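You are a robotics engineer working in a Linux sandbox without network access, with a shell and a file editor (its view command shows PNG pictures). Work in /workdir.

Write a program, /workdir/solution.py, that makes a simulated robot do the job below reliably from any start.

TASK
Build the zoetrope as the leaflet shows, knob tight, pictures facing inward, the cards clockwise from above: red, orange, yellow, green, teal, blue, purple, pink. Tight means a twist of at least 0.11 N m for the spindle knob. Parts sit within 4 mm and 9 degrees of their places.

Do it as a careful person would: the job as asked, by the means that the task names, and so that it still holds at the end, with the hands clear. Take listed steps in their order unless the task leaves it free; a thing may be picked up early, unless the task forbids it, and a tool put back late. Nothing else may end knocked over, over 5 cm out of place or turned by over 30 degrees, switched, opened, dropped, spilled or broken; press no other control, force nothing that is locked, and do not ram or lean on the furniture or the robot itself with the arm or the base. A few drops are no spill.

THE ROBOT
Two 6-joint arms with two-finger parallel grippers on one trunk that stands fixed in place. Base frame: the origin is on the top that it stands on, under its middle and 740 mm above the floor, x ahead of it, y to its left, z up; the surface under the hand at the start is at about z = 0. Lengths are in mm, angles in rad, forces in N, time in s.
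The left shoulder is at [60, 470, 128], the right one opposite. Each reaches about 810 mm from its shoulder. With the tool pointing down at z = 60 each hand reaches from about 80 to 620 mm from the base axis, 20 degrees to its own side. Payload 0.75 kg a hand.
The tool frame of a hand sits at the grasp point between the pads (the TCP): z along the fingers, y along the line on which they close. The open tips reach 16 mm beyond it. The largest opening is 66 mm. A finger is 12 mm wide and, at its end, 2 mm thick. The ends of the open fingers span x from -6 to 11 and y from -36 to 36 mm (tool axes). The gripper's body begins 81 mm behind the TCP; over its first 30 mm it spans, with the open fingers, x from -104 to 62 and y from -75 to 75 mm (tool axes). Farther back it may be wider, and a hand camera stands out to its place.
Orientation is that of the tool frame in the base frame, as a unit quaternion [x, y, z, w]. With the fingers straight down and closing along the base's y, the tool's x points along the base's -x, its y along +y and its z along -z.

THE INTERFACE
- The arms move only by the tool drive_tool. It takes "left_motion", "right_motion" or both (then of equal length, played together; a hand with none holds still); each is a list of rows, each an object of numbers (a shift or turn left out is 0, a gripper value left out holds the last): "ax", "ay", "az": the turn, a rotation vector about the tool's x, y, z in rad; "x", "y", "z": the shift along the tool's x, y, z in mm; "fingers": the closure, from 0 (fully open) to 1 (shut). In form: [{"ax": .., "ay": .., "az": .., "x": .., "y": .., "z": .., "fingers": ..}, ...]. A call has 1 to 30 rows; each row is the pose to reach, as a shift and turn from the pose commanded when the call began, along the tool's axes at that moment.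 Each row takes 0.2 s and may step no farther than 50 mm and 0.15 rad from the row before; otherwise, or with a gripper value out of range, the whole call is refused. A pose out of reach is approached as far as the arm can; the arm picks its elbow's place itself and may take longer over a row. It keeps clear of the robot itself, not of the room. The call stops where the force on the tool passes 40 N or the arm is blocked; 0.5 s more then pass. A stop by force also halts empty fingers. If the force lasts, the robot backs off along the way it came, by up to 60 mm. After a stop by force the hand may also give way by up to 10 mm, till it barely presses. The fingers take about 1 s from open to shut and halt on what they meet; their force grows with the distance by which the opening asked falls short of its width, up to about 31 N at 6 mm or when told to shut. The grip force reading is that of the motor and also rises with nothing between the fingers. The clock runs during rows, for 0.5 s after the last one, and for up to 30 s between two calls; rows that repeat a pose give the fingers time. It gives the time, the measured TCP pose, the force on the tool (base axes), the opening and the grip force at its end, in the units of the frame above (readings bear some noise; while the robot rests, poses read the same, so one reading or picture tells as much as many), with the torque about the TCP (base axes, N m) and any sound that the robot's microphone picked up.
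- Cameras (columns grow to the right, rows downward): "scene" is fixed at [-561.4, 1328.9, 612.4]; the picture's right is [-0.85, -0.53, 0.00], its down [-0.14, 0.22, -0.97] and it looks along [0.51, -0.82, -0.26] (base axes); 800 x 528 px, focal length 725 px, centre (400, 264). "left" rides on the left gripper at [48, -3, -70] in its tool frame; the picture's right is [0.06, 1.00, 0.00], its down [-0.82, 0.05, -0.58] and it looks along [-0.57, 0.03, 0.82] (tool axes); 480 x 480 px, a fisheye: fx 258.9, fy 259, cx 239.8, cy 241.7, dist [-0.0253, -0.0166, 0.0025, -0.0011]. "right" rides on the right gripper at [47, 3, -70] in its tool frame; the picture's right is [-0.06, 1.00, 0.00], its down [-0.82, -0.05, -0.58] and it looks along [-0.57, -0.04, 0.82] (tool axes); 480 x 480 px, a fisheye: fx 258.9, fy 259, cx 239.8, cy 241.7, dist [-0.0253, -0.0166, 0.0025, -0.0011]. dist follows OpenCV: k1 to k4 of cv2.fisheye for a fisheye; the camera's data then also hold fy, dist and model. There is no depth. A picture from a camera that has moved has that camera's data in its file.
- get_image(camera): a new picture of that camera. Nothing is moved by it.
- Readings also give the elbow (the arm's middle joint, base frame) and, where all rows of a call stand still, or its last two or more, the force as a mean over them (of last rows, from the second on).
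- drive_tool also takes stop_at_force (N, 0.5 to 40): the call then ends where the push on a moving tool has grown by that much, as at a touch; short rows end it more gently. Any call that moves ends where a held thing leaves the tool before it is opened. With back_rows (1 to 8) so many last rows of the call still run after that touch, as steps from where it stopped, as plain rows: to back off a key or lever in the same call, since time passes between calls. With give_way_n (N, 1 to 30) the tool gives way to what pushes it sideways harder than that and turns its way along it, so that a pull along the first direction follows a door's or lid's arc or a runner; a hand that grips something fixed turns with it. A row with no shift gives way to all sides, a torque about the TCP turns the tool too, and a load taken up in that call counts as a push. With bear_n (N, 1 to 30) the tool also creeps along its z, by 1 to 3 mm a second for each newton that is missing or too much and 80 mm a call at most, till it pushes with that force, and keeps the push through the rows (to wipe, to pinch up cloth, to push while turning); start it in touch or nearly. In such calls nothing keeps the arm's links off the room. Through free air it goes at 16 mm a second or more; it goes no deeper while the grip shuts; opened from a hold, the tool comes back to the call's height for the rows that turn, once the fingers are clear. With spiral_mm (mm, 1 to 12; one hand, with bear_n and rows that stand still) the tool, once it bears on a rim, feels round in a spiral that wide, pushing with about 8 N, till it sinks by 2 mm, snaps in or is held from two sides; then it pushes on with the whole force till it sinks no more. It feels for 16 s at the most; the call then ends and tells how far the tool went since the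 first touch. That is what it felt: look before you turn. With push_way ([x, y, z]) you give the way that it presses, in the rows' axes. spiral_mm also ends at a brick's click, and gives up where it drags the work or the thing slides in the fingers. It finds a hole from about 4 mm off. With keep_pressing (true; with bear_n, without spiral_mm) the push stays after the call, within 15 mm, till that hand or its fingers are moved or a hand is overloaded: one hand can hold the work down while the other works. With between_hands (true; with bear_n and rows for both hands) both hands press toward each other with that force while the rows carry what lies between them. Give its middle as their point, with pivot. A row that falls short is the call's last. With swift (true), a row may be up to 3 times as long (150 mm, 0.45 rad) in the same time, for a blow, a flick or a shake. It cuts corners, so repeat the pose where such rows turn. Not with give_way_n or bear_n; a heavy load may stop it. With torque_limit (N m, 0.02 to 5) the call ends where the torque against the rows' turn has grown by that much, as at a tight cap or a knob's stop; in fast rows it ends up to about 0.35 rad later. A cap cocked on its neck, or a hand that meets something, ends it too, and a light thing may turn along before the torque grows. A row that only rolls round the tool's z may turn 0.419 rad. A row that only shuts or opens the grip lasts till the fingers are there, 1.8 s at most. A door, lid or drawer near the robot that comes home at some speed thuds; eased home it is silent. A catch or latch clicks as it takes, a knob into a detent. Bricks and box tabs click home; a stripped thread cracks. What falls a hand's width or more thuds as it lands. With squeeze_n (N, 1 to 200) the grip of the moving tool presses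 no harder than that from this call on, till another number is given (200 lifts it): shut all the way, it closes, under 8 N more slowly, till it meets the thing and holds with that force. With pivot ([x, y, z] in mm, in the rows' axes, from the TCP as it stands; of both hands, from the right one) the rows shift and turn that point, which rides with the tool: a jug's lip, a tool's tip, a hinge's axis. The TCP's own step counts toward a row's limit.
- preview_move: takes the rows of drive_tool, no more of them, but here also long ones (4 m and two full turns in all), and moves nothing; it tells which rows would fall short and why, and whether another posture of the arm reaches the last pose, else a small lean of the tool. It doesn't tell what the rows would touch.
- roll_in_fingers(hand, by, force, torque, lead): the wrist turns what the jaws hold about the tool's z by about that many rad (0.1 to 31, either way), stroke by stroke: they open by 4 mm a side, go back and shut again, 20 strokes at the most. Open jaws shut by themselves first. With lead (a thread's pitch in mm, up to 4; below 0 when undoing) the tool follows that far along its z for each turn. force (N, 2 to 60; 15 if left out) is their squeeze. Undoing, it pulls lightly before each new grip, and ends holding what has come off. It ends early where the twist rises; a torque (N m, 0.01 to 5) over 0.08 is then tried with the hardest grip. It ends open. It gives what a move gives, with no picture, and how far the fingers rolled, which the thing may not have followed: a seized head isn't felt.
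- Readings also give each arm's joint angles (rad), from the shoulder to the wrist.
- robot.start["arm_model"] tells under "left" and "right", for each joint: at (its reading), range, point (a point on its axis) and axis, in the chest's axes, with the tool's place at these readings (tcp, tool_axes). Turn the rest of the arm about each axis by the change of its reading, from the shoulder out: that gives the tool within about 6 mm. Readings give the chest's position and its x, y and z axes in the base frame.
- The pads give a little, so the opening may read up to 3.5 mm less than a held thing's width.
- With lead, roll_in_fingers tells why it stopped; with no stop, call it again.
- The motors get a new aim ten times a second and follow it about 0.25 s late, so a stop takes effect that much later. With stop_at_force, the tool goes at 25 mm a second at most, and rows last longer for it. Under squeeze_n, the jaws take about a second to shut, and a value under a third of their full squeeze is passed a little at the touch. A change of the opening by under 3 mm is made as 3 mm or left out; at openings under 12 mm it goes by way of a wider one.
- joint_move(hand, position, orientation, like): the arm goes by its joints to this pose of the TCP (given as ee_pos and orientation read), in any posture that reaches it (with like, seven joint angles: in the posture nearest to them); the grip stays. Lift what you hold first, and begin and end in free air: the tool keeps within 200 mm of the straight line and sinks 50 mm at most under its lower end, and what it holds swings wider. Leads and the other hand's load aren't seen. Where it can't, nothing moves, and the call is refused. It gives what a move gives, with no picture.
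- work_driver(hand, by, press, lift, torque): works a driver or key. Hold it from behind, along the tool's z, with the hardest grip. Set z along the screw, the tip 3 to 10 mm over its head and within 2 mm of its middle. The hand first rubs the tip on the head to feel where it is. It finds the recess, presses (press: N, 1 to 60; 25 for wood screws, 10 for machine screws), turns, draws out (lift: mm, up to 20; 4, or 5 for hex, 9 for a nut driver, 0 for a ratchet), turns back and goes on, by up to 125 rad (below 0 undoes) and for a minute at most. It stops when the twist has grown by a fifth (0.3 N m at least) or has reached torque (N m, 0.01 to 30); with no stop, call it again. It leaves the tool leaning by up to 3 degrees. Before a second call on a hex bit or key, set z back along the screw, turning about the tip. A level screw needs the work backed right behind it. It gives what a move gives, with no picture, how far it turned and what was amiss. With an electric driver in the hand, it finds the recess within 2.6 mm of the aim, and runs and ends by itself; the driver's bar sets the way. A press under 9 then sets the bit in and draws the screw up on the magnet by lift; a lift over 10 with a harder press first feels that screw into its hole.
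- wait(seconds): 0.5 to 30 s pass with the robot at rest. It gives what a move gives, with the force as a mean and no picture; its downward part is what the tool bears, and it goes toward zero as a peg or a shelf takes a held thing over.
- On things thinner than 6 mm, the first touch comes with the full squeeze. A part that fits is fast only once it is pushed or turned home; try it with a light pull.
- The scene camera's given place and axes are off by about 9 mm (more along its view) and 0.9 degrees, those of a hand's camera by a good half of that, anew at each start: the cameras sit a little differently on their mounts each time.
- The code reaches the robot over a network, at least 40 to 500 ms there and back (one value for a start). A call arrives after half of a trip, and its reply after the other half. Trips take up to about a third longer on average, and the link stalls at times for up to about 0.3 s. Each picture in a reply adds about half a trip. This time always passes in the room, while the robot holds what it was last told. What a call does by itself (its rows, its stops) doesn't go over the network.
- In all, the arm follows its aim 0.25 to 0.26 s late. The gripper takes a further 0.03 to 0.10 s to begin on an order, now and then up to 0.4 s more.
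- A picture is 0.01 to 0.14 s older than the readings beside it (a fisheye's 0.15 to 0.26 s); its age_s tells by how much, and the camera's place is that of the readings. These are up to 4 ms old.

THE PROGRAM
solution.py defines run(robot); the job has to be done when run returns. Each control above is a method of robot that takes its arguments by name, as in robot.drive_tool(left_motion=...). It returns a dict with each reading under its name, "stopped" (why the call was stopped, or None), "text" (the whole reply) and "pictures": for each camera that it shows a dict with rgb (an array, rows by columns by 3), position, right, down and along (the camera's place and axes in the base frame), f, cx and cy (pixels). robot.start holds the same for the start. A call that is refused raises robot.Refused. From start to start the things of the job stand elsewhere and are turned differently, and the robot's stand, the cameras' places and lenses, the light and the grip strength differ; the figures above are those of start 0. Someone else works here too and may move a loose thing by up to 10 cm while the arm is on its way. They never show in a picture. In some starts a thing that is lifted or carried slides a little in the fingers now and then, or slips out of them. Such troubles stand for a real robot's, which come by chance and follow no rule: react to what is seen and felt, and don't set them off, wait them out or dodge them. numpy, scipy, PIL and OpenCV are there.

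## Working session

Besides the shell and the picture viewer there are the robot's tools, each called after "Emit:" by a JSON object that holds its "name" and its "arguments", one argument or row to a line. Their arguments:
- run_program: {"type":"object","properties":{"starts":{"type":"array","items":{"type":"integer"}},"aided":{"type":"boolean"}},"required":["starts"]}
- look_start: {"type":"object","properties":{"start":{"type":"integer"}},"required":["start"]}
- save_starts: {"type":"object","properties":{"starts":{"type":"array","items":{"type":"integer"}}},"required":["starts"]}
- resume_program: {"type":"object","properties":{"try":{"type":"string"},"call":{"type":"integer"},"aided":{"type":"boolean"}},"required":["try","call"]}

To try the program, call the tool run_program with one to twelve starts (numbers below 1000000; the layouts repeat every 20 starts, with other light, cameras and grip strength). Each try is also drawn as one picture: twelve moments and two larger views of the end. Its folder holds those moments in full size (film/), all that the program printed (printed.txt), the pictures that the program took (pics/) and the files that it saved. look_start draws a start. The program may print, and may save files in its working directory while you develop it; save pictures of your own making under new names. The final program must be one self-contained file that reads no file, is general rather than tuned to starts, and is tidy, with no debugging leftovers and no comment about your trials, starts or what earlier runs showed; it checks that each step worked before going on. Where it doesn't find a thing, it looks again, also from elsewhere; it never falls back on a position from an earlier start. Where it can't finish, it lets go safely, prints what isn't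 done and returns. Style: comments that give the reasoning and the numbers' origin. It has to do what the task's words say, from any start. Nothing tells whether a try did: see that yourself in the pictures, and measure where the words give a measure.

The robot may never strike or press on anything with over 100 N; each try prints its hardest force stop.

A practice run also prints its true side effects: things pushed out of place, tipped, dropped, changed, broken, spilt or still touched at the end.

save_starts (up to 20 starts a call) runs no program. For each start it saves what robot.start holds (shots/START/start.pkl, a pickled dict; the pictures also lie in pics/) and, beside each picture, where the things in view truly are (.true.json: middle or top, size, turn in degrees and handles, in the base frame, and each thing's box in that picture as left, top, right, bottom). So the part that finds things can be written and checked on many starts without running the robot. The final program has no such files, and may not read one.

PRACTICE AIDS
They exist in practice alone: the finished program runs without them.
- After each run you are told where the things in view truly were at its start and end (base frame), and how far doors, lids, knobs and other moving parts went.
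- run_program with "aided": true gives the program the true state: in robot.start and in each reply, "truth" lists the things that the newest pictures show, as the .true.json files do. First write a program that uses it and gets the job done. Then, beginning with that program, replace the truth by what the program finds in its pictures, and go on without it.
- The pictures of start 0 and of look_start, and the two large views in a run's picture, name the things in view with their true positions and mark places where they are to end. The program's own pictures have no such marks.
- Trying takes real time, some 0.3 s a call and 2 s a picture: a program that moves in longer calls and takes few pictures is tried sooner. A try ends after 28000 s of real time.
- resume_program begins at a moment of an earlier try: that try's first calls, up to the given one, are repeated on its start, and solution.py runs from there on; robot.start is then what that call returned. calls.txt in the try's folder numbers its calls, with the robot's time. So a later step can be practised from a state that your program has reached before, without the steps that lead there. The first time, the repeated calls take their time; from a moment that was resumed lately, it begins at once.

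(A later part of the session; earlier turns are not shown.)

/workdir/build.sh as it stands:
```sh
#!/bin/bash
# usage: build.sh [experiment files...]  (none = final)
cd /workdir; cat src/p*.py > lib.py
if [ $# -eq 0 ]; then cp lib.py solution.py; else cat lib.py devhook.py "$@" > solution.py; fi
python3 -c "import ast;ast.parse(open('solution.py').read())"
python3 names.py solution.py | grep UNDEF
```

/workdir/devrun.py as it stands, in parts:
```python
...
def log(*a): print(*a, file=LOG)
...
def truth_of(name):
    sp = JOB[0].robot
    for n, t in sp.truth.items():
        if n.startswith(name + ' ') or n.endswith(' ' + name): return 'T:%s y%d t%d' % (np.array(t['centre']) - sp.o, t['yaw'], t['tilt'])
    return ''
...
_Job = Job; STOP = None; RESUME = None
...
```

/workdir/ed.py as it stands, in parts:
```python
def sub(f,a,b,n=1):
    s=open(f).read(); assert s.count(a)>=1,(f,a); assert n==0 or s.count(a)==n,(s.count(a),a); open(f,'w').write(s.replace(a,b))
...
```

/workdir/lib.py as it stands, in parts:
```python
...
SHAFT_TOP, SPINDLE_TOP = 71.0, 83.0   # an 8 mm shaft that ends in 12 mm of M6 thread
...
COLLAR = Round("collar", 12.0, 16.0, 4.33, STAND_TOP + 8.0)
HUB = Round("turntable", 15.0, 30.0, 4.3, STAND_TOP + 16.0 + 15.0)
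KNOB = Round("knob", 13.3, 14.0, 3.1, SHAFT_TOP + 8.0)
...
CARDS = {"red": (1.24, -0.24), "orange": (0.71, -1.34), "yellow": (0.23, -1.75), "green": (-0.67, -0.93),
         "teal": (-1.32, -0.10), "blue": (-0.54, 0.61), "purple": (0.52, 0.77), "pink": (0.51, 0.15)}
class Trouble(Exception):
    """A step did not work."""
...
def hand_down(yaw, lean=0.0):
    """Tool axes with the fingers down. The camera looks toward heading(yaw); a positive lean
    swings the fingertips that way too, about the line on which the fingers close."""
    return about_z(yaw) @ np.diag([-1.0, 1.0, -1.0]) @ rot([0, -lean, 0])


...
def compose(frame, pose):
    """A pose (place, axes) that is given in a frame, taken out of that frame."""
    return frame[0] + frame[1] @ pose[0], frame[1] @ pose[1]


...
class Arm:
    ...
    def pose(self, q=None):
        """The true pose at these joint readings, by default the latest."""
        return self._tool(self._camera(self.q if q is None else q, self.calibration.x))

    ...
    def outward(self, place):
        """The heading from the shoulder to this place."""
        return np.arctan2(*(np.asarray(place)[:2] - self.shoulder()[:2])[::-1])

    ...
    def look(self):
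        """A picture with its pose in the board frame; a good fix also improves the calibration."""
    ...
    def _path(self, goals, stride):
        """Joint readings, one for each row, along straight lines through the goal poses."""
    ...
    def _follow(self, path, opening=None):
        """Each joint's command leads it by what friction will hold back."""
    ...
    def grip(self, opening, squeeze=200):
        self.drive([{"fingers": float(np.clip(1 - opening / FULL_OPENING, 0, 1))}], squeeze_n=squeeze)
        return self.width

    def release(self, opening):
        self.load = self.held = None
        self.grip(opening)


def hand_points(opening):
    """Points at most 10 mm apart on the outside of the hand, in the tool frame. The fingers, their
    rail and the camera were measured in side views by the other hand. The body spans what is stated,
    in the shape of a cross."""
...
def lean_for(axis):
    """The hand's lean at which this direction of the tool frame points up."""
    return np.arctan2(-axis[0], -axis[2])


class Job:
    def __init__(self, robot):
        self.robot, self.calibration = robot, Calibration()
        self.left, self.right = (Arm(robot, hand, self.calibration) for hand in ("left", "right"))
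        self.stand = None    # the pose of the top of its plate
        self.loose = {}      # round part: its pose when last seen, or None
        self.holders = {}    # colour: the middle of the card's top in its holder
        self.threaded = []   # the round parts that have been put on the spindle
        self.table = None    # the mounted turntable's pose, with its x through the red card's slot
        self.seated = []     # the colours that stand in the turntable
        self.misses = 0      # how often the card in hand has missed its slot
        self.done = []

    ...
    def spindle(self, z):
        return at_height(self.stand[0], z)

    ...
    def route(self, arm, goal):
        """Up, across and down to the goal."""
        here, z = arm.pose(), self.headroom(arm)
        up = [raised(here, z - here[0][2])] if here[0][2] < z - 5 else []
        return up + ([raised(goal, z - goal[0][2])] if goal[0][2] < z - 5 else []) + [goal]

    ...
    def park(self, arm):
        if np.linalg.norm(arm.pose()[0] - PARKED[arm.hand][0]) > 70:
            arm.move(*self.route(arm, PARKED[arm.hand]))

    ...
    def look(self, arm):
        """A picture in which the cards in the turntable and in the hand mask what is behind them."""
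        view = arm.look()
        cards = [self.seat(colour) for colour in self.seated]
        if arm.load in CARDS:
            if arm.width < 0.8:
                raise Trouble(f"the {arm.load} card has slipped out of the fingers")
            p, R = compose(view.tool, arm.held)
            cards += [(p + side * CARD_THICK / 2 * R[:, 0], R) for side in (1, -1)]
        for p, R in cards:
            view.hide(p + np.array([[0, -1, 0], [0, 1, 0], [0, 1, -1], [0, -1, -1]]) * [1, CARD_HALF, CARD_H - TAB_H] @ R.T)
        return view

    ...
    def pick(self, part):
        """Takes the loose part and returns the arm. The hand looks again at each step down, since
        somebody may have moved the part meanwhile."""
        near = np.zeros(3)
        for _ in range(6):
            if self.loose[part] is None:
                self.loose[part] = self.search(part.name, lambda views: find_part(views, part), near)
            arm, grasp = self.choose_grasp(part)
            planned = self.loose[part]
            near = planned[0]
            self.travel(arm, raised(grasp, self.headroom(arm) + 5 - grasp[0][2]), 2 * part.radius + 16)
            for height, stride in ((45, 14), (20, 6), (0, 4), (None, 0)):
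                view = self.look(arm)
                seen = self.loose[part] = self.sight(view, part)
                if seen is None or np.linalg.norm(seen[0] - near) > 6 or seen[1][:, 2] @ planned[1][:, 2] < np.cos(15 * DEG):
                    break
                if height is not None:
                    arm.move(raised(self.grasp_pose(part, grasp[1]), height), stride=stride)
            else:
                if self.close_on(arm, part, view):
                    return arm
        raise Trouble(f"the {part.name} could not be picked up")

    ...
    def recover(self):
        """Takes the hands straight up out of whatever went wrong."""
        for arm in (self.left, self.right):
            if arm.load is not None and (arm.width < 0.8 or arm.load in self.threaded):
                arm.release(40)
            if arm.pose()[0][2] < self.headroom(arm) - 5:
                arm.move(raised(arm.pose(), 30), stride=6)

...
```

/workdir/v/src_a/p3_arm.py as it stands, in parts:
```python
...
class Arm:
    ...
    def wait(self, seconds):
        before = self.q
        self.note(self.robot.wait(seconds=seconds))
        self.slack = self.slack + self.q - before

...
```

```bash
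cd /workdir && for d in runs/035_start116 runs/035_start117 runs/043_start552 runs/043_start606; do echo "== $d"; grep -n -B4 -A14 "left the tool" $d/log.txt | cut -c1-230 | head -24; done
```

```text
== runs/035_start116
78-      move left ([-42.6 315.7  69.9] R[ 10.6 -10.3 -45.1]) 8 err [ 0.2 -1.2  0.6]
79-    close_on left turntable v20 -> True 
80-  pick -> left 
81-  put_on_spindle left [call 71 t 103]
82:    [72 drive_tool 105s] stopped in row 7 (left hand): the held thing left the tool; the commanded pose is now the measured one heard: thud | stopped in row 7 (left hand): the held thing left the tool; the commanded pose is now
83:  put_on_spindle TROUBLE the left arm was stopped: stopped in row 7 (left hand): the held thing left the tool; the commanded pose is now the measured one
84:mount TROUBLE the left arm was stopped: stopped in row 7 (left hand): the held thing left the tool; the commanded pose is now the measured one
85-recover  [call 72 t 105]
86-mount turntable [call 72 t 105]
87-  put_on_spindle left [call 72 t 105]
88-    move left ([  8.8   0.2 145.5] R[  6.3 -13.2 -64.4])  err [-0.6 -0.6 -0.1]
89-    move left ([  8.8   0.2 131.5] R[  6.3 -13.2 -64.4]) 5 err [-0.7 -0.3  0.9]
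90-    line_up left   (0.550 0.550 5) [call 75 t 110]
91-      look left -> v21  [  5.5   1.4 130.2][  6.5 -13.5 -64.3]  w0.0 T:[-45. 306.  22.] y26 t0
92-      check_load TROUBLE the turntable has slipped out of the fingers
93-    line_up TROUBLE the turntable has slipped out of the fingers
94-  put_on_spindle TROUBLE the turntable has slipped out of the fingers
95-mount TROUBLE the turntable has slipped out of the fingers
96-recover  [call 77 t 111]
97-  grip 40 -> 40.000 
98-mount turntable [call 78 t 112]
== runs/035_start117
107-      move left ([-104.6  213.7   69.4] R[  7.3 -13.  -59.9]) 8 err [ 0.9 -0.2  0.6]
108-    close_on left turntable v24 -> True 
109-  pick -> left 
110-  put_on_spindle left [call 99 t 124]
111:    [100 drive_tool 127s] stopped in row 6 (left hand): the held thing left the tool; the commanded pose is now the measured one stopped in row 6 (left hand): the held thing left the tool; the commanded pose is now the measure
112:  put_on_spindle TROUBLE the left arm was stopped: stopped in row 6 (left hand): the held thing left the tool; the commanded pose is now the measured one
113:mount TROUBLE the left arm was stopped: stopped in row 6 (left hand): the held thing left the tool; the commanded pose is now the measured one
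114-recover  [call 100 t 127]
115-  grip 40 -> 40.000 
116-mount turntable [call 101 t 128]
117-  pick turntable [call 101 t 128]
118-    search turntable  [0. 0. 0.] [call 101 t 128]
119-      move left ([-70. 370. 215.] R[  0.   0. -20.])  err [0.2 0.4 0.8]
120-      passes (([ -9.9   1.4 190. ] R[ 0.   0.  56.1])) -> True 
121-      move right ([  0.   0. 190.] R[ 0.   0.  56.1])  err [ 0.7 -0.5 -3.2]
122-      look right -> v25  [  1.2  -0.4 187.9][-0.   0.3 56. ]  w66.0 
123-      passes (([-69.9   1.7 190. ] R[ 0.   0.  62.1])) -> True 
124-      move right ([-60.   0. 190.] R[ 0.   0.  62.1])  err [ 0.3  1.7 -1.2]
125-      look right -> v26  [-59.2   1.5 189.4][ 0.1 -0.1 62. ]  w66.0 
126-      passes (([ -68.5 -124.7  190. ] R[ 0.   0.  52.5])) -> True 
127-      move right ([ -60. -130.  190.] R[ 0.   0.  52.5])  err [-0.   1.3  0.8]
== runs/043_start552
144-      move left ([-28.9 320.9  68.5] R[ 10.4 -10.3 -45.2]) 8 err [1.4 0.9 0.3]
145-    close_on left turntable v28 -> True 
146-  pick -> left 
147-  put_on_spindle left [call 134 t 160]
148:    [135 drive_tool 164s] stopped in row 14 (left hand): the held thing left the tool; the commanded pose is now the measured one heard: thud | stopped in row 14 (left hand): the held thing left the tool; the commanded pose is
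149:  put_on_spindle TROUBLE the left arm was stopped: stopped in row 14 (left hand): the held thing left the tool; the commanded pose is now the measured one
150:mount TROUBLE the left arm was stopped: stopped in row 14 (left hand): the held thing left the tool; the commanded pose is now the measured one
151-recover  [call 135 t 164]
152-  grip 40 -> 40.000 
153-mount turntable [call 136 t 165]
154-  pick turntable [call 136 t 165]
155-    search turntable  [0. 0. 0.] [call 136 t 165]
156-      move left ([-70. 370. 215.] R[  0.   0. -20.])  err [-0.4 -1.   0.9]
157-      passes (([ -9.9   1.4 190. ] R[ 0.   0.  55.4])) -> True 
158-      move right ([  0.   0. 190.] R[ 0.   0.  55.4])  err [-1.3 -0.3 -4.1]
159-      look right -> v29  [ -2.8   0.9 186.8][-0.7 -0.2 56. ]  w66.0 
160-    search -> ([ -8.5 142.8  21.7] R[-0.  -0.   0.7]) 
161-      move right ([ -70. -320.  215.] R[ 0.  0. 20.])  err [-0.7 -0.9  0.1]
162-      passes (([-18.5 140.7 123. ] R[  7.4 -12.8 -60. ]) ([-18.5 140.7  39.9] R[  7.4 -12.8 -60. ])) -> True 
163-    choose_grasp turntable -> (left ([ -8.9 143.4  39.9] R[  7.4 -12.8 -60. ])) 
164-    move left ([ -8.9 143.4 128. ] R[  7.4 -12.8 -60. ])  err [-0.2  0.6 -1.8]
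== runs/043_start606
38-    move right ([-124.9  -79.9   26.9] R[ 0.  0. 60.]) 4 err [ 0.8 -0.9 -0.2]
39-    look right -> v14  [-125.2  -81.2   26.4][ 0.   0.  60.3]  w40.0 
40-    sight v14 collar -> ([-126.2  -82.2   15.4] R[-0. -0. -0.]) T:[-126.  -82.   15.] y47 t0
41-      grip 0 15 -> 23.200 
42:    [53 drive_tool 88s] stopped in row 5 (right hand): the held thing left the tool; the commanded pose is now the measured one stopped in row 5 (right hand): the held thing left the tool; the commanded pose is now the measured
43:    close_on TROUBLE the right arm was stopped: stopped in row 5 (right hand): the held thing left the tool; the commanded pose is now the measured one
44:  pick TROUBLE the right arm was stopped: stopped in row 5 (right hand): the held thing left the tool; the commanded pose is now the measured one
45:mount TROUBLE the right arm was stopped: stopped in row 5 (right hand): the held thing left the tool; the commanded pose is now the measured one
46-recover  [call 53 t 88]
47-  move right ([-125.7  -82.2   85.7] R[-0.2 -0.3 60.4]) 6 err [-0.2 -0.3 -1.6]
48-mount collar [call 55 t 91]
49-  put_on_spindle right [call 55 t 91]
50-    move right ([ 10.7   1.4 132. ] R[ 0.   0.  54.4])  err [ 1.2 -1.1 -1. ]
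51-    move right ([ 10.7   1.4 118. ] R[ 0.   0.  54.4]) 5 err [ 0.6 -1.2 -1.8]
52-    line_up right   (0.550 0.550 5) [call 57 t 95]
53-      look right -> v15  [ 12.3  -0.7 116.8][ 0.2 -0.1 54.1]  w0.0 T:[-126.  -83.   15.] y62 t0
54-      check_load TROUBLE the collar has slipped out of the fingers
55-    line_up TROUBLE the collar has slipped out of the fingers
56-  put_on_spindle TROUBLE the collar has slipped out of the fingers
57-mount TROUBLE the collar has slipped out of the fingers
58-recover  [call 59 t 96]
59-  grip 40 -> 40.000 
```

```bash
cd /workdir && grep -l "left the tool" runs/*/log.txt runs/*/calls.txt 2>/dev/null; grep -c "SLID" runs/04*/log.txt runs/035*/log.txt | grep -v ":0"; cat ed.py; sed -n 50,56p runs/043_start606/calls.txt
```

```text
runs/035_start116/log.txt
runs/035_start117/log.txt
runs/043_start552/log.txt
runs/043_start606/log.txt
runs/040_start112/log.txt:1
runs/040_start516/log.txt:1
runs/040_start543/log.txt:2
runs/040_start544/log.txt:1
runs/040_start549/log.txt:1
runs/040_start555/log.txt:1
runs/043_start552/log.txt:1
runs/043_start601/log.txt:1
runs/043_start602/log.txt:1
runs/043_start605/log.txt:1
runs/043_start606/log.txt:3
runs/043_start607/log.txt:2
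runs/043_start617/log.txt:3
runs/043_start619/log.txt:1
runs/043_start620/log.txt:1
runs/035_start113/log.txt:1
runs/035_start116/log.txt:2
runs/035_start117/log.txt:1
runs/035_start121/log.txt:3
runs/035_start126/log.txt:1
def sub(f,a,b,n=1):
    s=open(f).read(); assert s.count(a)>=1,(f,a); assert n==0 or s.count(a)==n,(s.count(a),a); open(f,'w').write(s.replace(a,b))
def between(f,a,b,new):
    s=open(f).read(); i=s.index(a); j=s.index(b,i) if b else len(s); open(f,'w').write(s[:i]+new+s[j:])
H,V,P,A,J=['/workdir/src/'+n for n in 'p0_head.py p1_view.py p2_parts.py p3_arm.py p4_job.py'.split()]
50 83.3 s drive_tool
51 83.6 s get_image
52 85.8 s drive_tool
53 87.8 s drive_tool
54 88.8 s joint_move
55 90.9 s drive_tool
56 93.7 s drive_tool
```

```bash
cd /workdir && cp -r src src_043 && python3 - <<'E'
from ed import *
sub(A,'''    def release(self, opening):
        self.load = self.held = None
        self.grip(opening)
''','''    def release(self, opening):
        self.load = self.held = None
        self.grip(opening)

    def has_lost_load(self):
        """The fingers take a second to shut on nothing; the robot's own report comes sooner."""
        return self.load is not None and (self.width < 0.8 or "left the tool" in (self.reply["stopped"] or ""))
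''')
sub(J,'''            if arm.width < 0.8:
                raise Trouble(f"the {arm.load} card has slipped''','''            if arm.has_lost_load():
                raise Trouble(f"the {arm.load} card has slipped''')
sub(J,'''        self.threaded = []   #''','''        self.lost_at = np.zeros(3)    # where a part last left the fingers
        self.threaded = []   #''')
sub(J,'''        near = np.zeros(3)
        for _ in range(6):''','''        near = self.lost_at
        for _ in range(6):''')
sub(J,'''            if arm.load is not None and (arm.width < 0.8 or arm.load in self.threaded):
                arm.release(40)
''','''            if arm.load in self.threaded:
                arm.release(40)
            elif arm.has_lost_load():
                self.lost_at = compose(arm.pose(), arm.held)[0]
                if arm.load not in CARDS and np.linalg.norm(self.lost_at[:2] - self.stand[0][:2]) < 10:
                    self.threaded.append(arm.load)    # it may have fallen into place
                arm.release(40)
''')
E
cat > x.py <<'E'
# experiment: drop a round part somewhere along the last stretch to the spindle
import os, random
START = int(os.getcwd().split('start')[-1]); random.seed(START)
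WHICH = [COLLAR, COLLAR, HUB, KNOB][START % 4]
STOP = {COLLAR: 'room for the turntable', HUB: 'knob', KNOB: 'red card'}[WHICH]
DROPPED = []
_pos = _Job.put_on_spindle
def _drop(self, arm):
    part = arm.load
    if part is not WHICH or DROPPED: return _pos(self, arm)
    DROPPED.append(1)
    axes = hand_down(arm.outward(self.stand[0]), lean_for(arm.held[1][:, 2]))
    mouth = arm.held[0] - arm.held[1][:, 2] * part.height / 2
    self.park(self.left if arm is self.right else self.right)
    path = arm._path(self.route(arm, (self.spindle(SPINDLE_TOP + 30) - axes @ mouth, axes)), 28.0)
    d = np.array([np.linalg.norm(compose(arm.pose(q), arm.held)[0][:2] - self.stand[0][:2]) for q in path])
    want = random.uniform(*{COLLAR: (15, 75), HUB: (40, 130), KNOB: (20, 90)}[part])
    k = int(np.argmin(np.abs(d - want))); k = max(k, 3)
    arm._follow(path[:k + 1])
    arm.grip(2 * part.radius + 8); self.robot.wait(seconds=3)
    self.robot.get_image(camera='scene'); self.look(arm) if 0 else arm.look()
    log('DROPPED', part.name, 'at', compose(arm.pose(), arm.held)[0], 'd', d[k], '->', truth_of(part.name))
    arm.grip(0)
    raise Trouble('dropped')
_Job.put_on_spindle = _drop
def _persist(self, step):
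    for left in range(2, -1, -1):
        try: return step()
        except Trouble:
            self.recover()
            if not left: raise
_Job.persist = _persist
E
./build.sh devrun.py x.py; tail -5 lib.py
```

```text
    for arm in (job.left, job.right):
        try:
            job.persist(lambda: job.leave(arm))
        except Trouble as trouble:
            print(f"The {arm.hand} hand is not clear: {trouble}.")
```

Emit:
{"name": "run_program", "arguments": {
  "starts": [0,1,2,3,4,5,6,7,8,9,10,11],
  "aided": true
}}

```text
start 0: the program ran to its end; ended at 159 s after 104 calls; force stops 0; side effects: none; picture: runs/044_start0/film.png
truly, at the start (base frame, mm): bearing collar middle [252.0, -110.0, 15.0], turned 69.0 degrees; slotted turntable middle [285.0, 259.0, 22.0], turned 104.0 degrees; red picture card middle [433.0, 161.0, 49.0], turned -90.0 degrees; orange picture card middle [348.0, -199.0, 49.0], turned -90.0 degrees; yellow picture card middle [433.0, -184.0, 49.0], turned -90.0 degrees; green picture card middle [433.0, 91.0, 49.0], turned -90.0 degrees; teal picture card middle [348.0, -284.0, 49.0], turned -90.0 degrees; blue picture card middle [433.0, -324.0, 49.0], turned -90.0 degrees; purple picture card middle [433.0, 231.0, 49.0], turned -90.0 degrees; pink picture card middle [433.0, -254.0, 49.0], turned -90.0 degrees; spindle stand middle [358.0, -49.0, 45.0], turned -90.0 degrees; zoetrope kit board middle [348.0, -49.0, 13.0], turned -90.0 degrees; zoetrope leaflet middle [627.0, -104.0, 133.0], turned -84.0 degrees
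truly, at the end (base frame, mm): bearing collar middle [358.0, -49.0, 33.0], turned 76.0 degrees; slotted turntable middle [285.0, 259.0, 22.0], turned 104.0 degrees; red picture card middle [433.0, 161.0, 49.0], turned -90.0 degrees; orange picture card middle [348.0, -199.0, 49.0], turned -90.0 degrees; yellow picture card middle [433.0, -184.0, 49.0], turned -90.0 degrees; green picture card middle [433.0, 91.0, 49.0], turned -90.0 degrees; teal picture card middle [348.0, -284.0, 49.0], turned -90.0 degrees; blue picture card middle [433.0, -324.0, 49.0], turned -90.0 degrees; purple picture card middle [433.0, 231.0, 49.0], turned -90.0 degrees; pink picture card middle [433.0, -254.0, 49.0], turned -90.0 degrees; spindle knob middle [470.0, -397.0, 10.0], turned 97.0 degrees; spindle stand middle [358.0, -49.0, 45.0], turned -90.0 degrees; zoetrope kit board middle [348.0, -49.0, 13.0], turned -90.0 degrees
Stopped: dev stop. Not done: room for the turntable, turntable, knob, red card, orange card, yellow card, green card, teal card, blue card, purple card, pink card, straightening the cards

start 1: the program ran to its end; ended at 286 s after 299 calls; force stops 0; side effects: none; picture: runs/044_start1/film.png
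truly, at the start (base frame, mm): bearing collar middle [135.0, -113.0, 8.0], turned 36.0 degrees; slotted turntable middle [264.0, 150.0, 22.0], turned -115.0 degrees; red picture card middle [433.0, 161.0, 49.0], turned -90.0 degrees; orange picture card middle [348.0, -199.0, 49.0], turned -90.0 degrees; yellow picture card middle [433.0, -184.0, 49.0], turned -90.0 degrees; green picture card middle [433.0, 91.0, 49.0], turned -90.0 degrees; teal picture card middle [348.0, -284.0, 49.0], turned -90.0 degrees; blue picture card middle [433.0, -324.0, 49.0], turned -90.0 degrees; purple picture card middle [433.0, 231.0, 49.0], turned -90.0 degrees; pink picture card middle [433.0, -254.0, 49.0], turned -90.0 degrees; spindle knob middle [275.0, -103.0, 14.0], turned 178.0 degrees; spindle stand middle [358.0, -49.0, 45.0], turned -90.0 degrees; zoetrope kit board middle [348.0, -49.0, 13.0], turned -90.0 degrees; zoetrope leaflet middle [653.0, -136.0, 133.0], turned -94.0 degrees
truly, at the end (base frame, mm): bearing collar middle [341.0, -53.0, 33.0], turned -13.0 degrees; slotted turntable middle [264.0, 150.0, 22.0], turned -115.0 degrees; red picture card middle [433.0, 161.0, 49.0], turned -90.0 degrees; orange picture card middle [348.0, -199.0, 49.0], turned -90.0 degrees; yellow picture card middle [433.0, -184.0, 49.0], turned -90.0 degrees; green picture card middle [433.0, 91.0, 49.0], turned -90.0 degrees; teal picture card middle [348.0, -284.0, 49.0], turned -90.0 degrees; blue picture card middle [433.0, -324.0, 49.0], turned -90.0 degrees; purple picture card middle [433.0, 231.0, 49.0], turned -90.0 degrees; pink picture card middle [433.0, -254.0, 49.0], turned -90.0 degrees; spindle knob middle [275.0, -103.0, 14.0], turned 178.0 degrees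; spindle stand middle [358.0, -49.0, 45.0], turned -90.0 degrees; zoetrope kit board middle [348.0, -49.0, 13.0], turned -90.0 degrees
Stopped: the collar is nowhere to be seen. Not done: collar, room for the turntable, turntable, knob, red card, orange card, yellow card, green card, teal card, blue card, purple card, pink card, straightening the cards

start 2: the program ran to its end; ended at 509 s after 315 calls; force stops 0; side effects: none; picture: runs/044_start2/film.png
truly, at the start (base frame, mm): bearing collar middle [209.0, -67.0, 15.0], turned -21.0 degrees; slotted turntable middle [250.0, 272.0, 22.0], turned 2.0 degrees; red picture card middle [383.0, 161.0, 49.0], turned -90.0 degrees; orange picture card middle [298.0, -199.0, 49.0], turned -90.0 degrees; yellow picture card middle [383.0, -184.0, 49.0], turned -90.0 degrees; green picture card middle [383.0, 91.0, 49.0], turned -90.0 degrees; teal picture card middle [298.0, -284.0, 49.0], turned -90.0 degrees; blue picture card middle [383.0, -324.0, 49.0], turned -90.0 degrees; purple picture card middle [383.0, 231.0, 49.0], turned -90.0 degrees; pink picture card middle [383.0, -254.0, 49.0], turned -90.0 degrees; spindle knob middle [173.0, -219.0, 14.0], turned -122.0 degrees; spindle stand middle [308.0, -49.0, 45.0], turned -90.0 degrees; zoetrope kit board middle [298.0, -49.0, 13.0], turned -90.0 degrees; zoetrope leaflet middle [603.0, 17.0, 133.0], turned -85.0 degrees
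truly, at the end (base frame, mm): bearing collar middle [307.0, -49.0, 33.0], turned -13.0 degrees; slotted turntable middle [308.0, -49.0, 56.0], turned -13.0 degrees; red picture card middle [383.0, 161.0, 49.0], turned -90.0 degrees; orange picture card middle [298.0, -199.0, 49.0], turned -90.0 degrees; yellow picture card middle [383.0, -184.0, 49.0], turned -90.0 degrees; green picture card middle [383.0, 91.0, 49.0], turned -90.0 degrees; teal picture card middle [298.0, -284.0, 49.0], turned -90.0 degrees; blue picture card middle [383.0, -324.0, 49.0], turned -90.0 degrees; purple picture card middle [383.0, 231.0, 49.0], turned -90.0 degrees; pink picture card middle [383.0, -254.0, 49.0], turned -90.0 degrees; spindle knob middle [173.0, -219.0, 14.0], turned -122.0 degrees; spindle stand middle [307.0, -50.0, 45.0], turned -90.0 degrees; zoetrope kit board middle [298.0, -49.0, 13.0], turned -90.0 degrees
Stopped: dev stop. Not done: knob, red card, orange card, yellow card, green card, teal card, blue card, purple card, pink card, straightening the cards

start 3: the program ran to its end; ended at 359 s after 303 calls; force stops 0; side effects: none; picture: runs/044_start3/film.png
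truly, at the start (base frame, mm): bearing collar middle [149.0, -152.0, 8.0], turned 46.0 degrees; slotted turntable middle [296.0, 233.0, 22.0], turned 17.0 degrees; red picture card middle [433.0, 161.0, 49.0], turned -90.0 degrees; orange picture card middle [348.0, -199.0, 49.0], turned -90.0 degrees; yellow picture card middle [433.0, -184.0, 49.0], turned -90.0 degrees; green picture card middle [433.0, 91.0, 49.0], turned -90.0 degrees; teal picture card middle [348.0, -284.0, 49.0], turned -90.0 degrees; blue picture card middle [433.0, -324.0, 49.0], turned -90.0 degrees; purple picture card middle [433.0, 231.0, 49.0], turned -90.0 degrees; pink picture card middle [433.0, -254.0, 49.0], turned -90.0 degrees; spindle knob middle [381.0, -384.0, 14.0], turned -20.0 degrees; spindle stand middle [358.0, -49.0, 45.0], turned -90.0 degrees; zoetrope kit board middle [348.0, -49.0, 13.0], turned -90.0 degrees; zoetrope leaflet middle [619.0, 75.0, 133.0], turned -96.0 degrees
truly, at the end (base frame, mm): slotted turntable middle [358.0, -49.0, 56.0], turned 3.0 degrees; red picture card middle [433.0, 161.0, 49.0], turned -90.0 degrees; orange picture card middle [348.0, -199.0, 49.0], turned -90.0 degrees; yellow picture card middle [433.0, -184.0, 49.0], turned -90.0 degrees; green picture card middle [433.0, 91.0, 49.0], turned -90.0 degrees; teal picture card middle [348.0, -284.0, 49.0], turned -90.0 degrees; blue picture card middle [433.0, -324.0, 49.0], turned -90.0 degrees; purple picture card middle [433.0, 231.0, 49.0], turned -90.0 degrees; pink picture card middle [433.0, -254.0, 49.0], turned -90.0 degrees; spindle knob middle [360.0, -84.0, 56.0], turned 37.0 degrees; spindle stand middle [358.0, -49.0, 45.0], turned -90.0 degrees; zoetrope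 kit board middle [348.0, -49.0, 13.0], turned -90.0 degrees; zoetrope leaflet middle [619.0, 75.0, 133.0], turned -96.0 degrees
Stopped: the knob is nowhere to be seen. Not done: knob, red card, orange card, yellow card, green card, teal card, blue card, purple card, pink card, straightening the cards

start 4: the program ran to its end; ended at 273 s after 230 calls; force stops 0; side effects: none; picture: runs/044_start4/film.png
truly, at the start (base frame, mm): bearing collar middle [211.0, -168.0, 13.0], turned -104.0 degrees; slotted turntable middle [306.0, 122.0, 22.0], turned 34.0 degrees; red picture card middle [433.0, 161.0, 49.0], turned -90.0 degrees; orange picture card middle [348.0, -199.0, 49.0], turned -90.0 degrees; yellow picture card middle [433.0, -184.0, 49.0], turned -90.0 degrees; green picture card middle [433.0, 91.0, 49.0], turned -90.0 degrees; teal picture card middle [348.0, -284.0, 49.0], turned -90.0 degrees; blue picture card middle [433.0, -324.0, 49.0], turned -90.0 degrees; purple picture card middle [433.0, 231.0, 49.0], turned -90.0 degrees; pink picture card middle [433.0, -254.0, 49.0], turned -90.0 degrees; spindle knob middle [475.0, -325.0, 14.0], turned -132.0 degrees; spindle stand middle [358.0, -49.0, 45.0], turned -90.0 degrees; zoetrope kit board middle [348.0, -49.0, 13.0], turned -90.0 degrees; zoetrope leaflet middle [648.0, -51.0, 133.0], turned -81.0 degrees
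truly, at the end (base frame, mm): bearing collar middle [342.0, -61.0, 33.0], turned -60.0 degrees; slotted turntable middle [306.0, 122.0, 22.0], turned 34.0 degrees; red picture card middle [433.0, 161.0, 49.0], turned -90.0 degrees; orange picture card middle [348.0, -199.0, 49.0], turned -90.0 degrees; yellow picture card middle [433.0, -184.0, 49.0], turned -90.0 degrees; green picture card middle [433.0, 91.0, 49.0], turned -90.0 degrees; teal picture card middle [348.0, -284.0, 49.0], turned -90.0 degrees; blue picture card middle [433.0, -324.0, 49.0], turned -90.0 degrees; purple picture card middle [433.0, 231.0, 49.0], turned -90.0 degrees; pink picture card middle [433.0, -254.0, 49.0], turned -90.0 degrees; spindle knob middle [475.0, -325.0, 14.0], turned -132.0 degrees; spindle stand middle [358.0, -49.0, 45.0], turned -90.0 degrees; zoetrope kit board middle [348.0, -49.0, 13.0], turned -90.0 degrees
Stopped: the collar is nowhere to be seen. Not done: collar, room for the turntable, turntable, knob, red card, orange card, yellow card, green card, teal card, blue card, purple card, pink card, straightening the cards

start 5: the program ran to its end; ended at 136 s after 78 calls; force stops 0; side effects: none; picture: runs/044_start5/film.png
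truly, at the start (base frame, mm): bearing collar middle [162.0, -183.0, 8.0], turned -127.0 degrees; slotted turntable middle [261.0, 179.0, 22.0], turned 140.0 degrees; red picture card middle [433.0, 161.0, 49.0], turned -90.0 degrees; orange picture card middle [348.0, -199.0, 49.0], turned -90.0 degrees; yellow picture card middle [433.0, -184.0, 49.0], turned -90.0 degrees; green picture card middle [433.0, 91.0, 49.0], turned -90.0 degrees; teal picture card middle [348.0, -284.0, 49.0], turned -90.0 degrees; blue picture card middle [433.0, -324.0, 49.0], turned -90.0 degrees; purple picture card middle [433.0, 231.0, 49.0], turned -90.0 degrees; pink picture card middle [433.0, -254.0, 49.0], turned -90.0 degrees; spindle knob middle [273.0, -118.0, 14.0], turned 104.0 degrees; spindle stand middle [358.0, -49.0, 45.0], turned -90.0 degrees; zoetrope kit board middle [348.0, -49.0, 13.0], turned -90.0 degrees; zoetrope leaflet middle [608.0, 8.0, 133.0], turned -88.0 degrees
truly, at the end (base frame, mm): bearing collar middle [324.0, -73.0, 33.0], turned -143.0 degrees; slotted turntable middle [261.0, 179.0, 22.0], turned 140.0 degrees; red picture card middle [433.0, 161.0, 49.0], turned -90.0 degrees; orange picture card middle [348.0, -199.0, 49.0], turned -90.0 degrees; yellow picture card middle [433.0, -184.0, 49.0], turned -90.0 degrees; green picture card middle [433.0, 91.0, 49.0], turned -90.0 degrees; teal picture card middle [348.0, -284.0, 49.0], turned -90.0 degrees; blue picture card middle [433.0, -324.0, 49.0], turned -90.0 degrees; purple picture card middle [433.0, 231.0, 49.0], turned -90.0 degrees; pink picture card middle [433.0, -254.0, 49.0], turned -90.0 degrees; spindle knob middle [273.0, -118.0, 14.0], turned 104.0 degrees;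 spindle stand middle [358.0, -49.0, 45.0], turned -90.0 degrees; zoetrope kit board middle [348.0, -49.0, 13.0], turned -90.0 degrees
Stopped: no way of the hands leads there. Not done: collar, room for the turntable, turntable, knob, red card, orange card, yellow card, green card, teal card, blue card, purple card, pink card, straightening the cards

start 6: the program ran to its end; ended at 357 s after 321 calls; force stops 0; side effects: none; picture: runs/044_start6/film.png
truly, at the start (base frame, mm): bearing collar middle [222.0, -131.0, 15.0], turned 47.0 degrees; slotted turntable middle [252.0, 188.0, 22.0], turned 120.0 degrees; red picture card middle [433.0, 161.0, 49.0], turned -90.0 degrees; orange picture card middle [348.0, -199.0, 49.0], turned -90.0 degrees; yellow picture card middle [433.0, -184.0, 49.0], turned -90.0 degrees; green picture card middle [433.0, 91.0, 49.0], turned -90.0 degrees; teal picture card middle [348.0, -284.0, 49.0], turned -90.0 degrees; blue picture card middle [433.0, -324.0, 49.0], turned -90.0 degrees; purple picture card middle [433.0, 231.0, 49.0], turned -90.0 degrees; pink picture card middle [433.0, -254.0, 49.0], turned -90.0 degrees; spindle knob middle [212.0, 7.0, 11.0], turned 74.0 degrees; spindle stand middle [358.0, -49.0, 45.0], turned -90.0 degrees; zoetrope kit board middle [348.0, -49.0, 13.0], turned -90.0 degrees; zoetrope leaflet middle [633.0, 58.0, 133.0], turned -89.0 degrees
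truly, at the end (base frame, mm): bearing collar middle [358.0, -50.0, 33.0], turned 55.0 degrees; slotted turntable middle [320.0, 41.0, 33.0], turned 120.0 degrees; red picture card middle [433.0, 161.0, 49.0], turned -90.0 degrees; orange picture card middle [348.0, -199.0, 49.0], turned -90.0 degrees; yellow picture card middle [433.0, -184.0, 49.0], turned -90.0 degrees; green picture card middle [433.0, 91.0, 49.0], turned -90.0 degrees; teal picture card middle [348.0, -284.0, 49.0], turned -90.0 degrees; blue picture card middle [433.0, -324.0, 49.0], turned -90.0 degrees; purple picture card middle [433.0, 231.0, 49.0], turned -90.0 degrees; pink picture card middle [433.0, -254.0, 49.0], turned -90.0 degrees; spindle knob middle [212.0, 7.0, 11.0], turned 74.0 degrees; spindle stand middle [358.0, -50.0, 45.0], turned -90.0 degrees; zoetrope kit board middle [348.0, -49.0, 13.0], turned -90.0 degrees
Stopped: the turntable is nowhere to be seen. Not done: turntable, knob, red card, orange card, yellow card, green card, teal card, blue card, purple card, pink card, straightening the cards

start 7: the program ran to its end; ended at 533 s after 393 calls; force stops 0; side effects: none; picture: runs/044_start7/film.png
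truly, at the start (base frame, mm): bearing collar middle [144.0, -52.0, 8.0], turned -139.0 degrees; slotted turntable middle [245.0, 132.0, 22.0], turned 103.0 degrees; red picture card middle [433.0, 161.0, 49.0], turned -90.0 degrees; orange picture card middle [348.0, -199.0, 49.0], turned -90.0 degrees; yellow picture card middle [433.0, -184.0, 49.0], turned -90.0 degrees; green picture card middle [433.0, 91.0, 49.0], turned -90.0 degrees; teal picture card middle [348.0, -284.0, 49.0], turned -90.0 degrees; blue picture card middle [433.0, -324.0, 49.0], turned -90.0 degrees; purple picture card middle [433.0, 231.0, 49.0], turned -90.0 degrees; pink picture card middle [433.0, -254.0, 49.0], turned -90.0 degrees; spindle knob middle [271.0, -193.0, 14.0], turned 1.0 degrees; spindle stand middle [358.0, -49.0, 45.0], turned -90.0 degrees; zoetrope kit board middle [348.0, -49.0, 13.0], turned -90.0 degrees; zoetrope leaflet middle [636.0, -33.0, 133.0], turned -93.0 degrees
truly, at the end (base frame, mm): slotted turntable middle [358.0, -49.0, 56.0], turned 103.0 degrees; red picture card middle [433.0, 161.0, 49.0], turned -90.0 degrees; orange picture card middle [348.0, -199.0, 49.0], turned -90.0 degrees; yellow picture card middle [433.0, -184.0, 49.0], turned -90.0 degrees; green picture card middle [433.0, 91.0, 49.0], turned -90.0 degrees; teal picture card middle [348.0, -284.0, 49.0], turned -90.0 degrees; blue picture card middle [433.0, -324.0, 49.0], turned -90.0 degrees; purple picture card middle [433.0, 231.0, 49.0], turned -90.0 degrees; pink picture card middle [433.0, -254.0, 49.0], turned -90.0 degrees; spindle knob middle [332.0, -94.0, 55.0], turned 5.0 degrees; spindle stand middle [358.0, -49.0, 45.0], turned -90.0 degrees; zoetrope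 kit board middle [348.0, -49.0, 13.0], turned -90.0 degrees
Stopped: the knob is nowhere to be seen. Not done: knob, red card, orange card, yellow card, green card, teal card, blue card, purple card, pink card, straightening the cards

start 8: the program ran to its end; ended at 130 s after 89 calls; force stops 0; side effects: none; picture: runs/044_start8/film.png
truly, at the start (base frame, mm): bearing collar middle [157.0, -163.0, 8.0], turned 150.0 degrees; slotted turntable middle [269.0, 170.0, 22.0], turned -80.0 degrees; red picture card middle [433.0, 161.0, 49.0], turned -90.0 degrees; orange picture card middle [348.0, -199.0, 49.0], turned -90.0 degrees; yellow picture card middle [433.0, -184.0, 49.0], turned -90.0 degrees; green picture card middle [433.0, 91.0, 49.0], turned -90.0 degrees; teal picture card middle [348.0, -284.0, 49.0], turned -90.0 degrees; blue picture card middle [433.0, -324.0, 49.0], turned -90.0 degrees; purple picture card middle [433.0, 231.0, 49.0], turned -90.0 degrees; pink picture card middle [433.0, -254.0, 49.0], turned -90.0 degrees; spindle knob middle [476.0, -203.0, 14.0], turned -29.0 degrees; spindle stand middle [358.0, -49.0, 45.0], turned -90.0 degrees; zoetrope kit board middle [348.0, -49.0, 13.0], turned -90.0 degrees; zoetrope leaflet middle [639.0, 69.0, 133.0], turned -92.0 degrees
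truly, at the end (base frame, mm): bearing collar middle [336.0, -61.0, 33.0], turned 129.0 degrees; slotted turntable middle [269.0, 170.0, 22.0], turned -80.0 degrees; red picture card middle [433.0, 161.0, 49.0], turned -90.0 degrees; orange picture card middle [348.0, -199.0, 49.0], turned -90.0 degrees; yellow picture card middle [433.0, -184.0, 49.0], turned -90.0 degrees; green picture card middle [433.0, 91.0, 49.0], turned -90.0 degrees; teal picture card middle [348.0, -284.0, 49.0], turned -90.0 degrees; blue picture card middle [433.0, -324.0, 49.0], turned -90.0 degrees; purple picture card middle [433.0, 231.0, 49.0], turned -90.0 degrees; pink picture card middle [433.0, -254.0, 49.0], turned -90.0 degrees; spindle knob middle [476.0, -203.0, 14.0], turned -29.0 degrees; spindle stand middle [358.0, -49.0, 45.0], turned -90.0 degrees; zoetrope kit board middle [348.0, -49.0, 13.0], turned -90.0 degrees
Stopped: no way of the hands leads there. Not done: collar, room for the turntable, turntable, knob, red card, orange card, yellow card, green card, teal card, blue card, purple card, pink card, straightening the cards

start 9: the program ran to its end; ended at 129 s after 94 calls; force stops 0; side effects: none; picture: runs/044_start9/film.png
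truly, at the start (base frame, mm): bearing collar middle [267.0, -125.0, 15.0], turned -107.0 degrees; slotted turntable middle [316.0, 120.0, 22.0], turned -46.0 degrees; red picture card middle [433.0, 161.0, 49.0], turned -90.0 degrees; orange picture card middle [348.0, -199.0, 49.0], turned -90.0 degrees; yellow picture card middle [433.0, -184.0, 49.0], turned -90.0 degrees; green picture card middle [433.0, 91.0, 49.0], turned -90.0 degrees; teal picture card middle [348.0, -284.0, 49.0], turned -90.0 degrees; blue picture card middle [433.0, -324.0, 49.0], turned -90.0 degrees; purple picture card middle [433.0, 231.0, 49.0], turned -90.0 degrees; pink picture card middle [433.0, -254.0, 49.0], turned -90.0 degrees; spindle knob middle [369.0, -336.0, 14.0], turned -87.0 degrees; spindle stand middle [358.0, -49.0, 45.0], turned -90.0 degrees; zoetrope kit board middle [348.0, -49.0, 13.0], turned -90.0 degrees; zoetrope leaflet middle [642.0, -71.0, 133.0], turned -101.0 degrees
truly, at the end (base frame, mm): bearing collar middle [336.0, -69.0, 33.0], turned -111.0 degrees; slotted turntable middle [316.0, 120.0, 22.0], turned -46.0 degrees; red picture card middle [433.0, 161.0, 49.0], turned -90.0 degrees; orange picture card middle [348.0, -199.0, 49.0], turned -90.0 degrees; yellow picture card middle [433.0, -184.0, 49.0], turned -90.0 degrees; green picture card middle [433.0, 91.0, 49.0], turned -90.0 degrees; teal picture card middle [348.0, -284.0, 49.0], turned -90.0 degrees; blue picture card middle [433.0, -324.0, 49.0], turned -90.0 degrees; purple picture card middle [433.0, 231.0, 49.0], turned -90.0 degrees; pink picture card middle [433.0, -254.0, 49.0], turned -90.0 degrees; spindle knob middle [369.0, -336.0, 14.0], turned -87.0 degrees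; spindle stand middle [358.0, -49.0, 45.0], turned -90.0 degrees; zoetrope kit board middle [348.0, -49.0, 13.0], turned -90.0 degrees
Stopped: no way of the hands leads there. Not done: collar, room for the turntable, turntable, knob, red card, orange card, yellow card, green card, teal card, blue card, purple card, pink card, straightening the cards

start 10: the program ran to its end; ended at 340 s after 197 calls; force stops 0; side effects: none; picture: runs/044_start10/film.png
truly, at the start (base frame, mm): bearing collar middle [247.0, -83.0, 15.0], turned -99.0 degrees; slotted turntable middle [311.0, 263.0, 22.0], turned 111.0 degrees; red picture card middle [433.0, 161.0, 49.0], turned -90.0 degrees; orange picture card middle [348.0, -199.0, 49.0], turned -90.0 degrees; yellow picture card middle [433.0, -184.0, 49.0], turned -90.0 degrees; green picture card middle [433.0, 91.0, 49.0], turned -90.0 degrees; teal picture card middle [348.0, -284.0, 49.0], turned -90.0 degrees; blue picture card middle [433.0, -324.0, 49.0], turned -90.0 degrees; purple picture card middle [433.0, 231.0, 49.0], turned -90.0 degrees; pink picture card middle [433.0, -254.0, 49.0], turned -90.0 degrees; spindle knob middle [436.0, -395.0, 11.0], turned -144.0 degrees; spindle stand middle [358.0, -49.0, 45.0], turned -90.0 degrees; zoetrope kit board middle [348.0, -49.0, 13.0], turned -90.0 degrees; zoetrope leaflet middle [632.0, 3.0, 133.0], turned -85.0 degrees
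truly, at the end (base frame, mm): slotted turntable middle [358.0, -49.0, 56.0], turned 130.0 degrees; red picture card middle [433.0, 161.0, 49.0], turned -90.0 degrees; orange picture card middle [348.0, -199.0, 49.0], turned -90.0 degrees; yellow picture card middle [433.0, -184.0, 49.0], turned -90.0 degrees; green picture card middle [433.0, 91.0, 49.0], turned -90.0 degrees; teal picture card middle [348.0, -284.0, 49.0], turned -90.0 degrees; blue picture card middle [433.0, -324.0, 49.0], turned -90.0 degrees; purple picture card middle [433.0, 231.0, 49.0], turned -90.0 degrees; pink picture card middle [433.0, -254.0, 49.0], turned -90.0 degrees; spindle knob middle [436.0, -395.0, 11.0], turned -144.0 degrees; spindle stand middle [358.0, -49.0, 45.0], turned -90.0 degrees; zoetrope kit board middle [348.0, -49.0, 13.0], turned -90.0 degrees
Stopped: dev stop. Not done: knob, red card, orange card, yellow card, green card, teal card, blue card, purple card, pink card, straightening the cards

start 11: the program ran to its end; ended at 357 s after 319 calls; force stops 0; side effects: none; picture: runs/044_start11/film.png
truly, at the start (base frame, mm): bearing collar middle [225.0, -174.0, 15.0], turned 48.0 degrees; slotted turntable middle [309.0, 198.0, 22.0], turned -5.0 degrees; red picture card middle [433.0, 161.0, 49.0], turned -90.0 degrees; orange picture card middle [348.0, -199.0, 49.0], turned -90.0 degrees; yellow picture card middle [433.0, -184.0, 49.0], turned -90.0 degrees; green picture card middle [433.0, 91.0, 49.0], turned -90.0 degrees; teal picture card middle [348.0, -284.0, 49.0], turned -90.0 degrees; blue picture card middle [433.0, -324.0, 49.0], turned -90.0 degrees; purple picture card middle [433.0, 231.0, 49.0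], turned -90.0 degrees; pink picture card middle [433.0, -254.0, 49.0], turned -90.0 degrees; spindle knob middle [311.0, -176.0, 14.0], turned -86.0 degrees; spindle stand middle [358.0, -49.0, 45.0], turned -90.0 degrees; zoetrope kit board middle [348.0, -49.0, 13.0], turned -90.0 degrees; zoetrope leaflet middle [634.0, -21.0, 133.0], turned -92.0 degrees
truly, at the end (base frame, mm): slotted turntable middle [358.0, -48.0, 56.0], turned -23.0 degrees; red picture card middle [433.0, 161.0, 49.0], turned -90.0 degrees; orange picture card middle [348.0, -199.0, 49.0], turned -90.0 degrees; yellow picture card middle [433.0, -184.0, 49.0], turned -90.0 degrees; green picture card middle [433.0, 91.0, 49.0], turned -90.0 degrees; teal picture card middle [348.0, -284.0, 49.0], turned -90.0 degrees; blue picture card middle [433.0, -324.0, 49.0], turned -90.0 degrees; purple picture card middle [433.0, 231.0, 49.0], turned -90.0 degrees; pink picture card middle [433.0, -254.0, 49.0], turned -90.0 degrees; spindle knob middle [340.0, -100.0, 55.0], turned -53.0 degrees; spindle stand middle [358.0, -48.0, 45.0], turned -90.0 degrees; zoetrope kit board middle [348.0, -49.0, 13.0], turned -90.0 degrees
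Stopped: the knob is nowhere to be seen. Not done: knob, red card, orange card, yellow card, green card, teal card, blue card, purple card, pink card, straightening the cards
```

```bash
cd /workdir; grep -h DROPPED runs/044_start*/log.txt; for k in 0 2 10; do echo == $k; grep -A30 DROPPED runs/044_start$k/log.txt | cut -c1-200 | grep -v "move\|passes" | head -22; done
```

```text
DROPPED collar at [-41.2 -32.  120.6] d 60.346298945067424 -> T:[-82. -33.  15.] y67 t0
DROPPED collar at [ -7.1  -4.3 118.4] d 19.386752314414824 -> T:[-7. -4. 33.] y-13 t0
DROPPED turntable at [ -4.9  86.6 125.3] d 89.18429589177539 -> T:[-5. 89. 33.] y100 t9
DROPPED knob at [ -7.5 -49.6 120. ] d 53.11216121587093 -> T:[ -8. -51.  55.] y-53 t1
DROPPED turntable at [-11.3 109.8 126.7] d 112.57952871791386 -> T:[-11. 112.  31.] y-12 t8
DROPPED knob at [ 11.4 -35.3 117.7] d 36.67882021033956 -> T:[ 12. -35.  56.] y37 t0
DROPPED collar at [ -9.6 -17.2 120.7] d 26.78645982906491 -> T:[ -6. -12.  33.] y-60 t0
DROPPED collar at [-23.7 -24.4 121.3] d 42.57062902870078 -> T:[-24. -24.  33.] y-143 t0
DROPPED turntable at [-27.7  87.5 123.7] d 95.84754967392257 -> T:[-28.  90.  33.] y120 t9
DROPPED knob at [-15.8 -44.8 120.6] d 51.53326101628091 -> T:[-16. -45.  55.] y5 t1
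DROPPED collar at [-11.9 -12.4 120.5] d 25.41412054197443 -> T:[-12. -12.  33.] y129 t0
DROPPED collar at [-11.9 -20.4 122. ] d 29.572760648521545 -> T:[-12. -20.  33.] y-111 t0
== 0
DROPPED collar at [-41.2 -32.  120.6] d 60.346298945067424 -> T:[-82. -33.  15.] y67 t0
  grip 0 -> 0.000 
mount TROUBLE dropped
recover  [call 60 t 99]
  grip 40 -> 40.000 
mount collar [call 61 t 100]
  pick collar [call 61 t 100]
    search collar  [-41.7 -32.7 119.5] [call 61 t 100]
      look right -> v16  [-42.1 -32.8 190.3][ 0.3  0.3 57.4]  w66.0 
    search -> ([-81.9 -33.6  15. ] R[ 0. -0. -0.]) 
    choose_grasp collar -> (right ([-80.1 -31.8  26.5] R[ 0.  0. 45.])) 
    look right -> v17  [-81.6 -32.  128.7][ 0.1  0.3 45. ]  w40.0 
    sight v17 collar -> ([-82.1 -33.5  15.2] R[-0. -0. -0.]) T:[-82. -33.  15.] y67 t0
    look right -> v18  [-80.8 -33.4  71.8][ 0.4 -0.2 45.1]  w40.0 
    sight v18 collar -> ([-82.1 -33.6  15.4] R[-0. -0. -0.]) T:[-82. -33.  15.] y67 t0
    look right -> v19  [-81.1 -32.4  45.7][ 0.1 -0.1 45.1]  w40.0 
    sight v19 collar -> ([-82.  -33.6  15.4] R[-0. -0. -0.]) T:[-82. -33.  15.] y67 t0
    look right -> v20  [-80.5 -31.6  27. ][ 0.1  0.3 45.1]  w40.0 
    sight v20 collar -> ([-82.  -33.6  15.4] R[-0. -0. -0.]) T:[-82. -33.  15.] y67 t0
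      grip 0 15 -> 23.100 
    close_on right collar v20 -> True 
  pick -> right 
== 2
DROPPED turntable at [-11.3 109.8 126.7] d 112.57952871791386 -> T:[-11. 112.  31.] y-12 t8
  grip 0 -> 0.000 
mount TROUBLE dropped
recover  [call 93 t 157]
  grip 40 -> 40.000 
mount turntable [call 94 t 159]
  pick turntable [call 94 t 159]
    search turntable  [-11.3 109.9 126.9] [call 94 t 159]
      look left -> v24  [-12.2 109.4 188.7][ -0.1   0.  -60.7]  w66.0 
      look left -> v25  [-60.8 129.6 189.9][  0.3   0.1 -64.6]  w66.0 
      look left -> v26  [ 91.  129.9 190. ][ -0.4   0.1 -49.2]  w66.0 
      look right -> v27  [-59.6   0.2 189. ][-0.2 -0.1 66.1]  w66.0 
      look right -> v28  [ 89.2  -2.3 188.6][ 0.1 -0.2 50.9]  w66.0 
    search -> ([-15.5 116.   21.4] R[  1.5   4.8 -12.6]) 
    choose_grasp turntable -> (left ([-15.2 117.2  39.6] R[  -3.8  -14.3 -105. ])) 
    look left -> v29  [-17.2 117.1 128.8][  -3.8  -14.5 -105. ]  w46.0 
    sight v29 turntable -> None T:[-11. 112.  31.] y-12 t8
== 10
DROPPED turntable at [ -4.9  86.6 125.3] d 89.18429589177539 -> T:[-5. 89. 33.] y100 t9
  grip 0 -> 0.000 
mount TROUBLE dropped
recover  [call 93 t 165]
  grip 40 -> 40.000 
mount turntable [call 94 t 167]
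  pick turntable [call 94 t 167]
    search turntable  [ -4.3  85.7 125.5] [call 94 t 167]
      look left -> v24  [ -4.   85.6 188.7][  0.    0.2 -56.2]  w65.9 
      look left -> v25  [-61.6 129.5 187.4][ -0.1  -0.  -58.5]  w65.9 
      look right -> v26  [-60.1   0.3 190.3][ 0.1 -0.1 62.4]  w65.9 
      look left -> v27  [ 92.1 129.  197.6][   0.4   -0.4 -131.1]  w65.9 
      look left -> v28  [-60.4 258.8 190.3][ -0.   -0.1 -47.1]  w65.9 
      look left -> v29  [-191.8  132.1  187.2][  0.    0.5 -74.8]  w65.9 
      look left -> v30  [ 92.7 259.5 191.3][ -0.3  -0.3 -34. ] PRED [ 1.1 -0.4 -0. ] w65.9 
```

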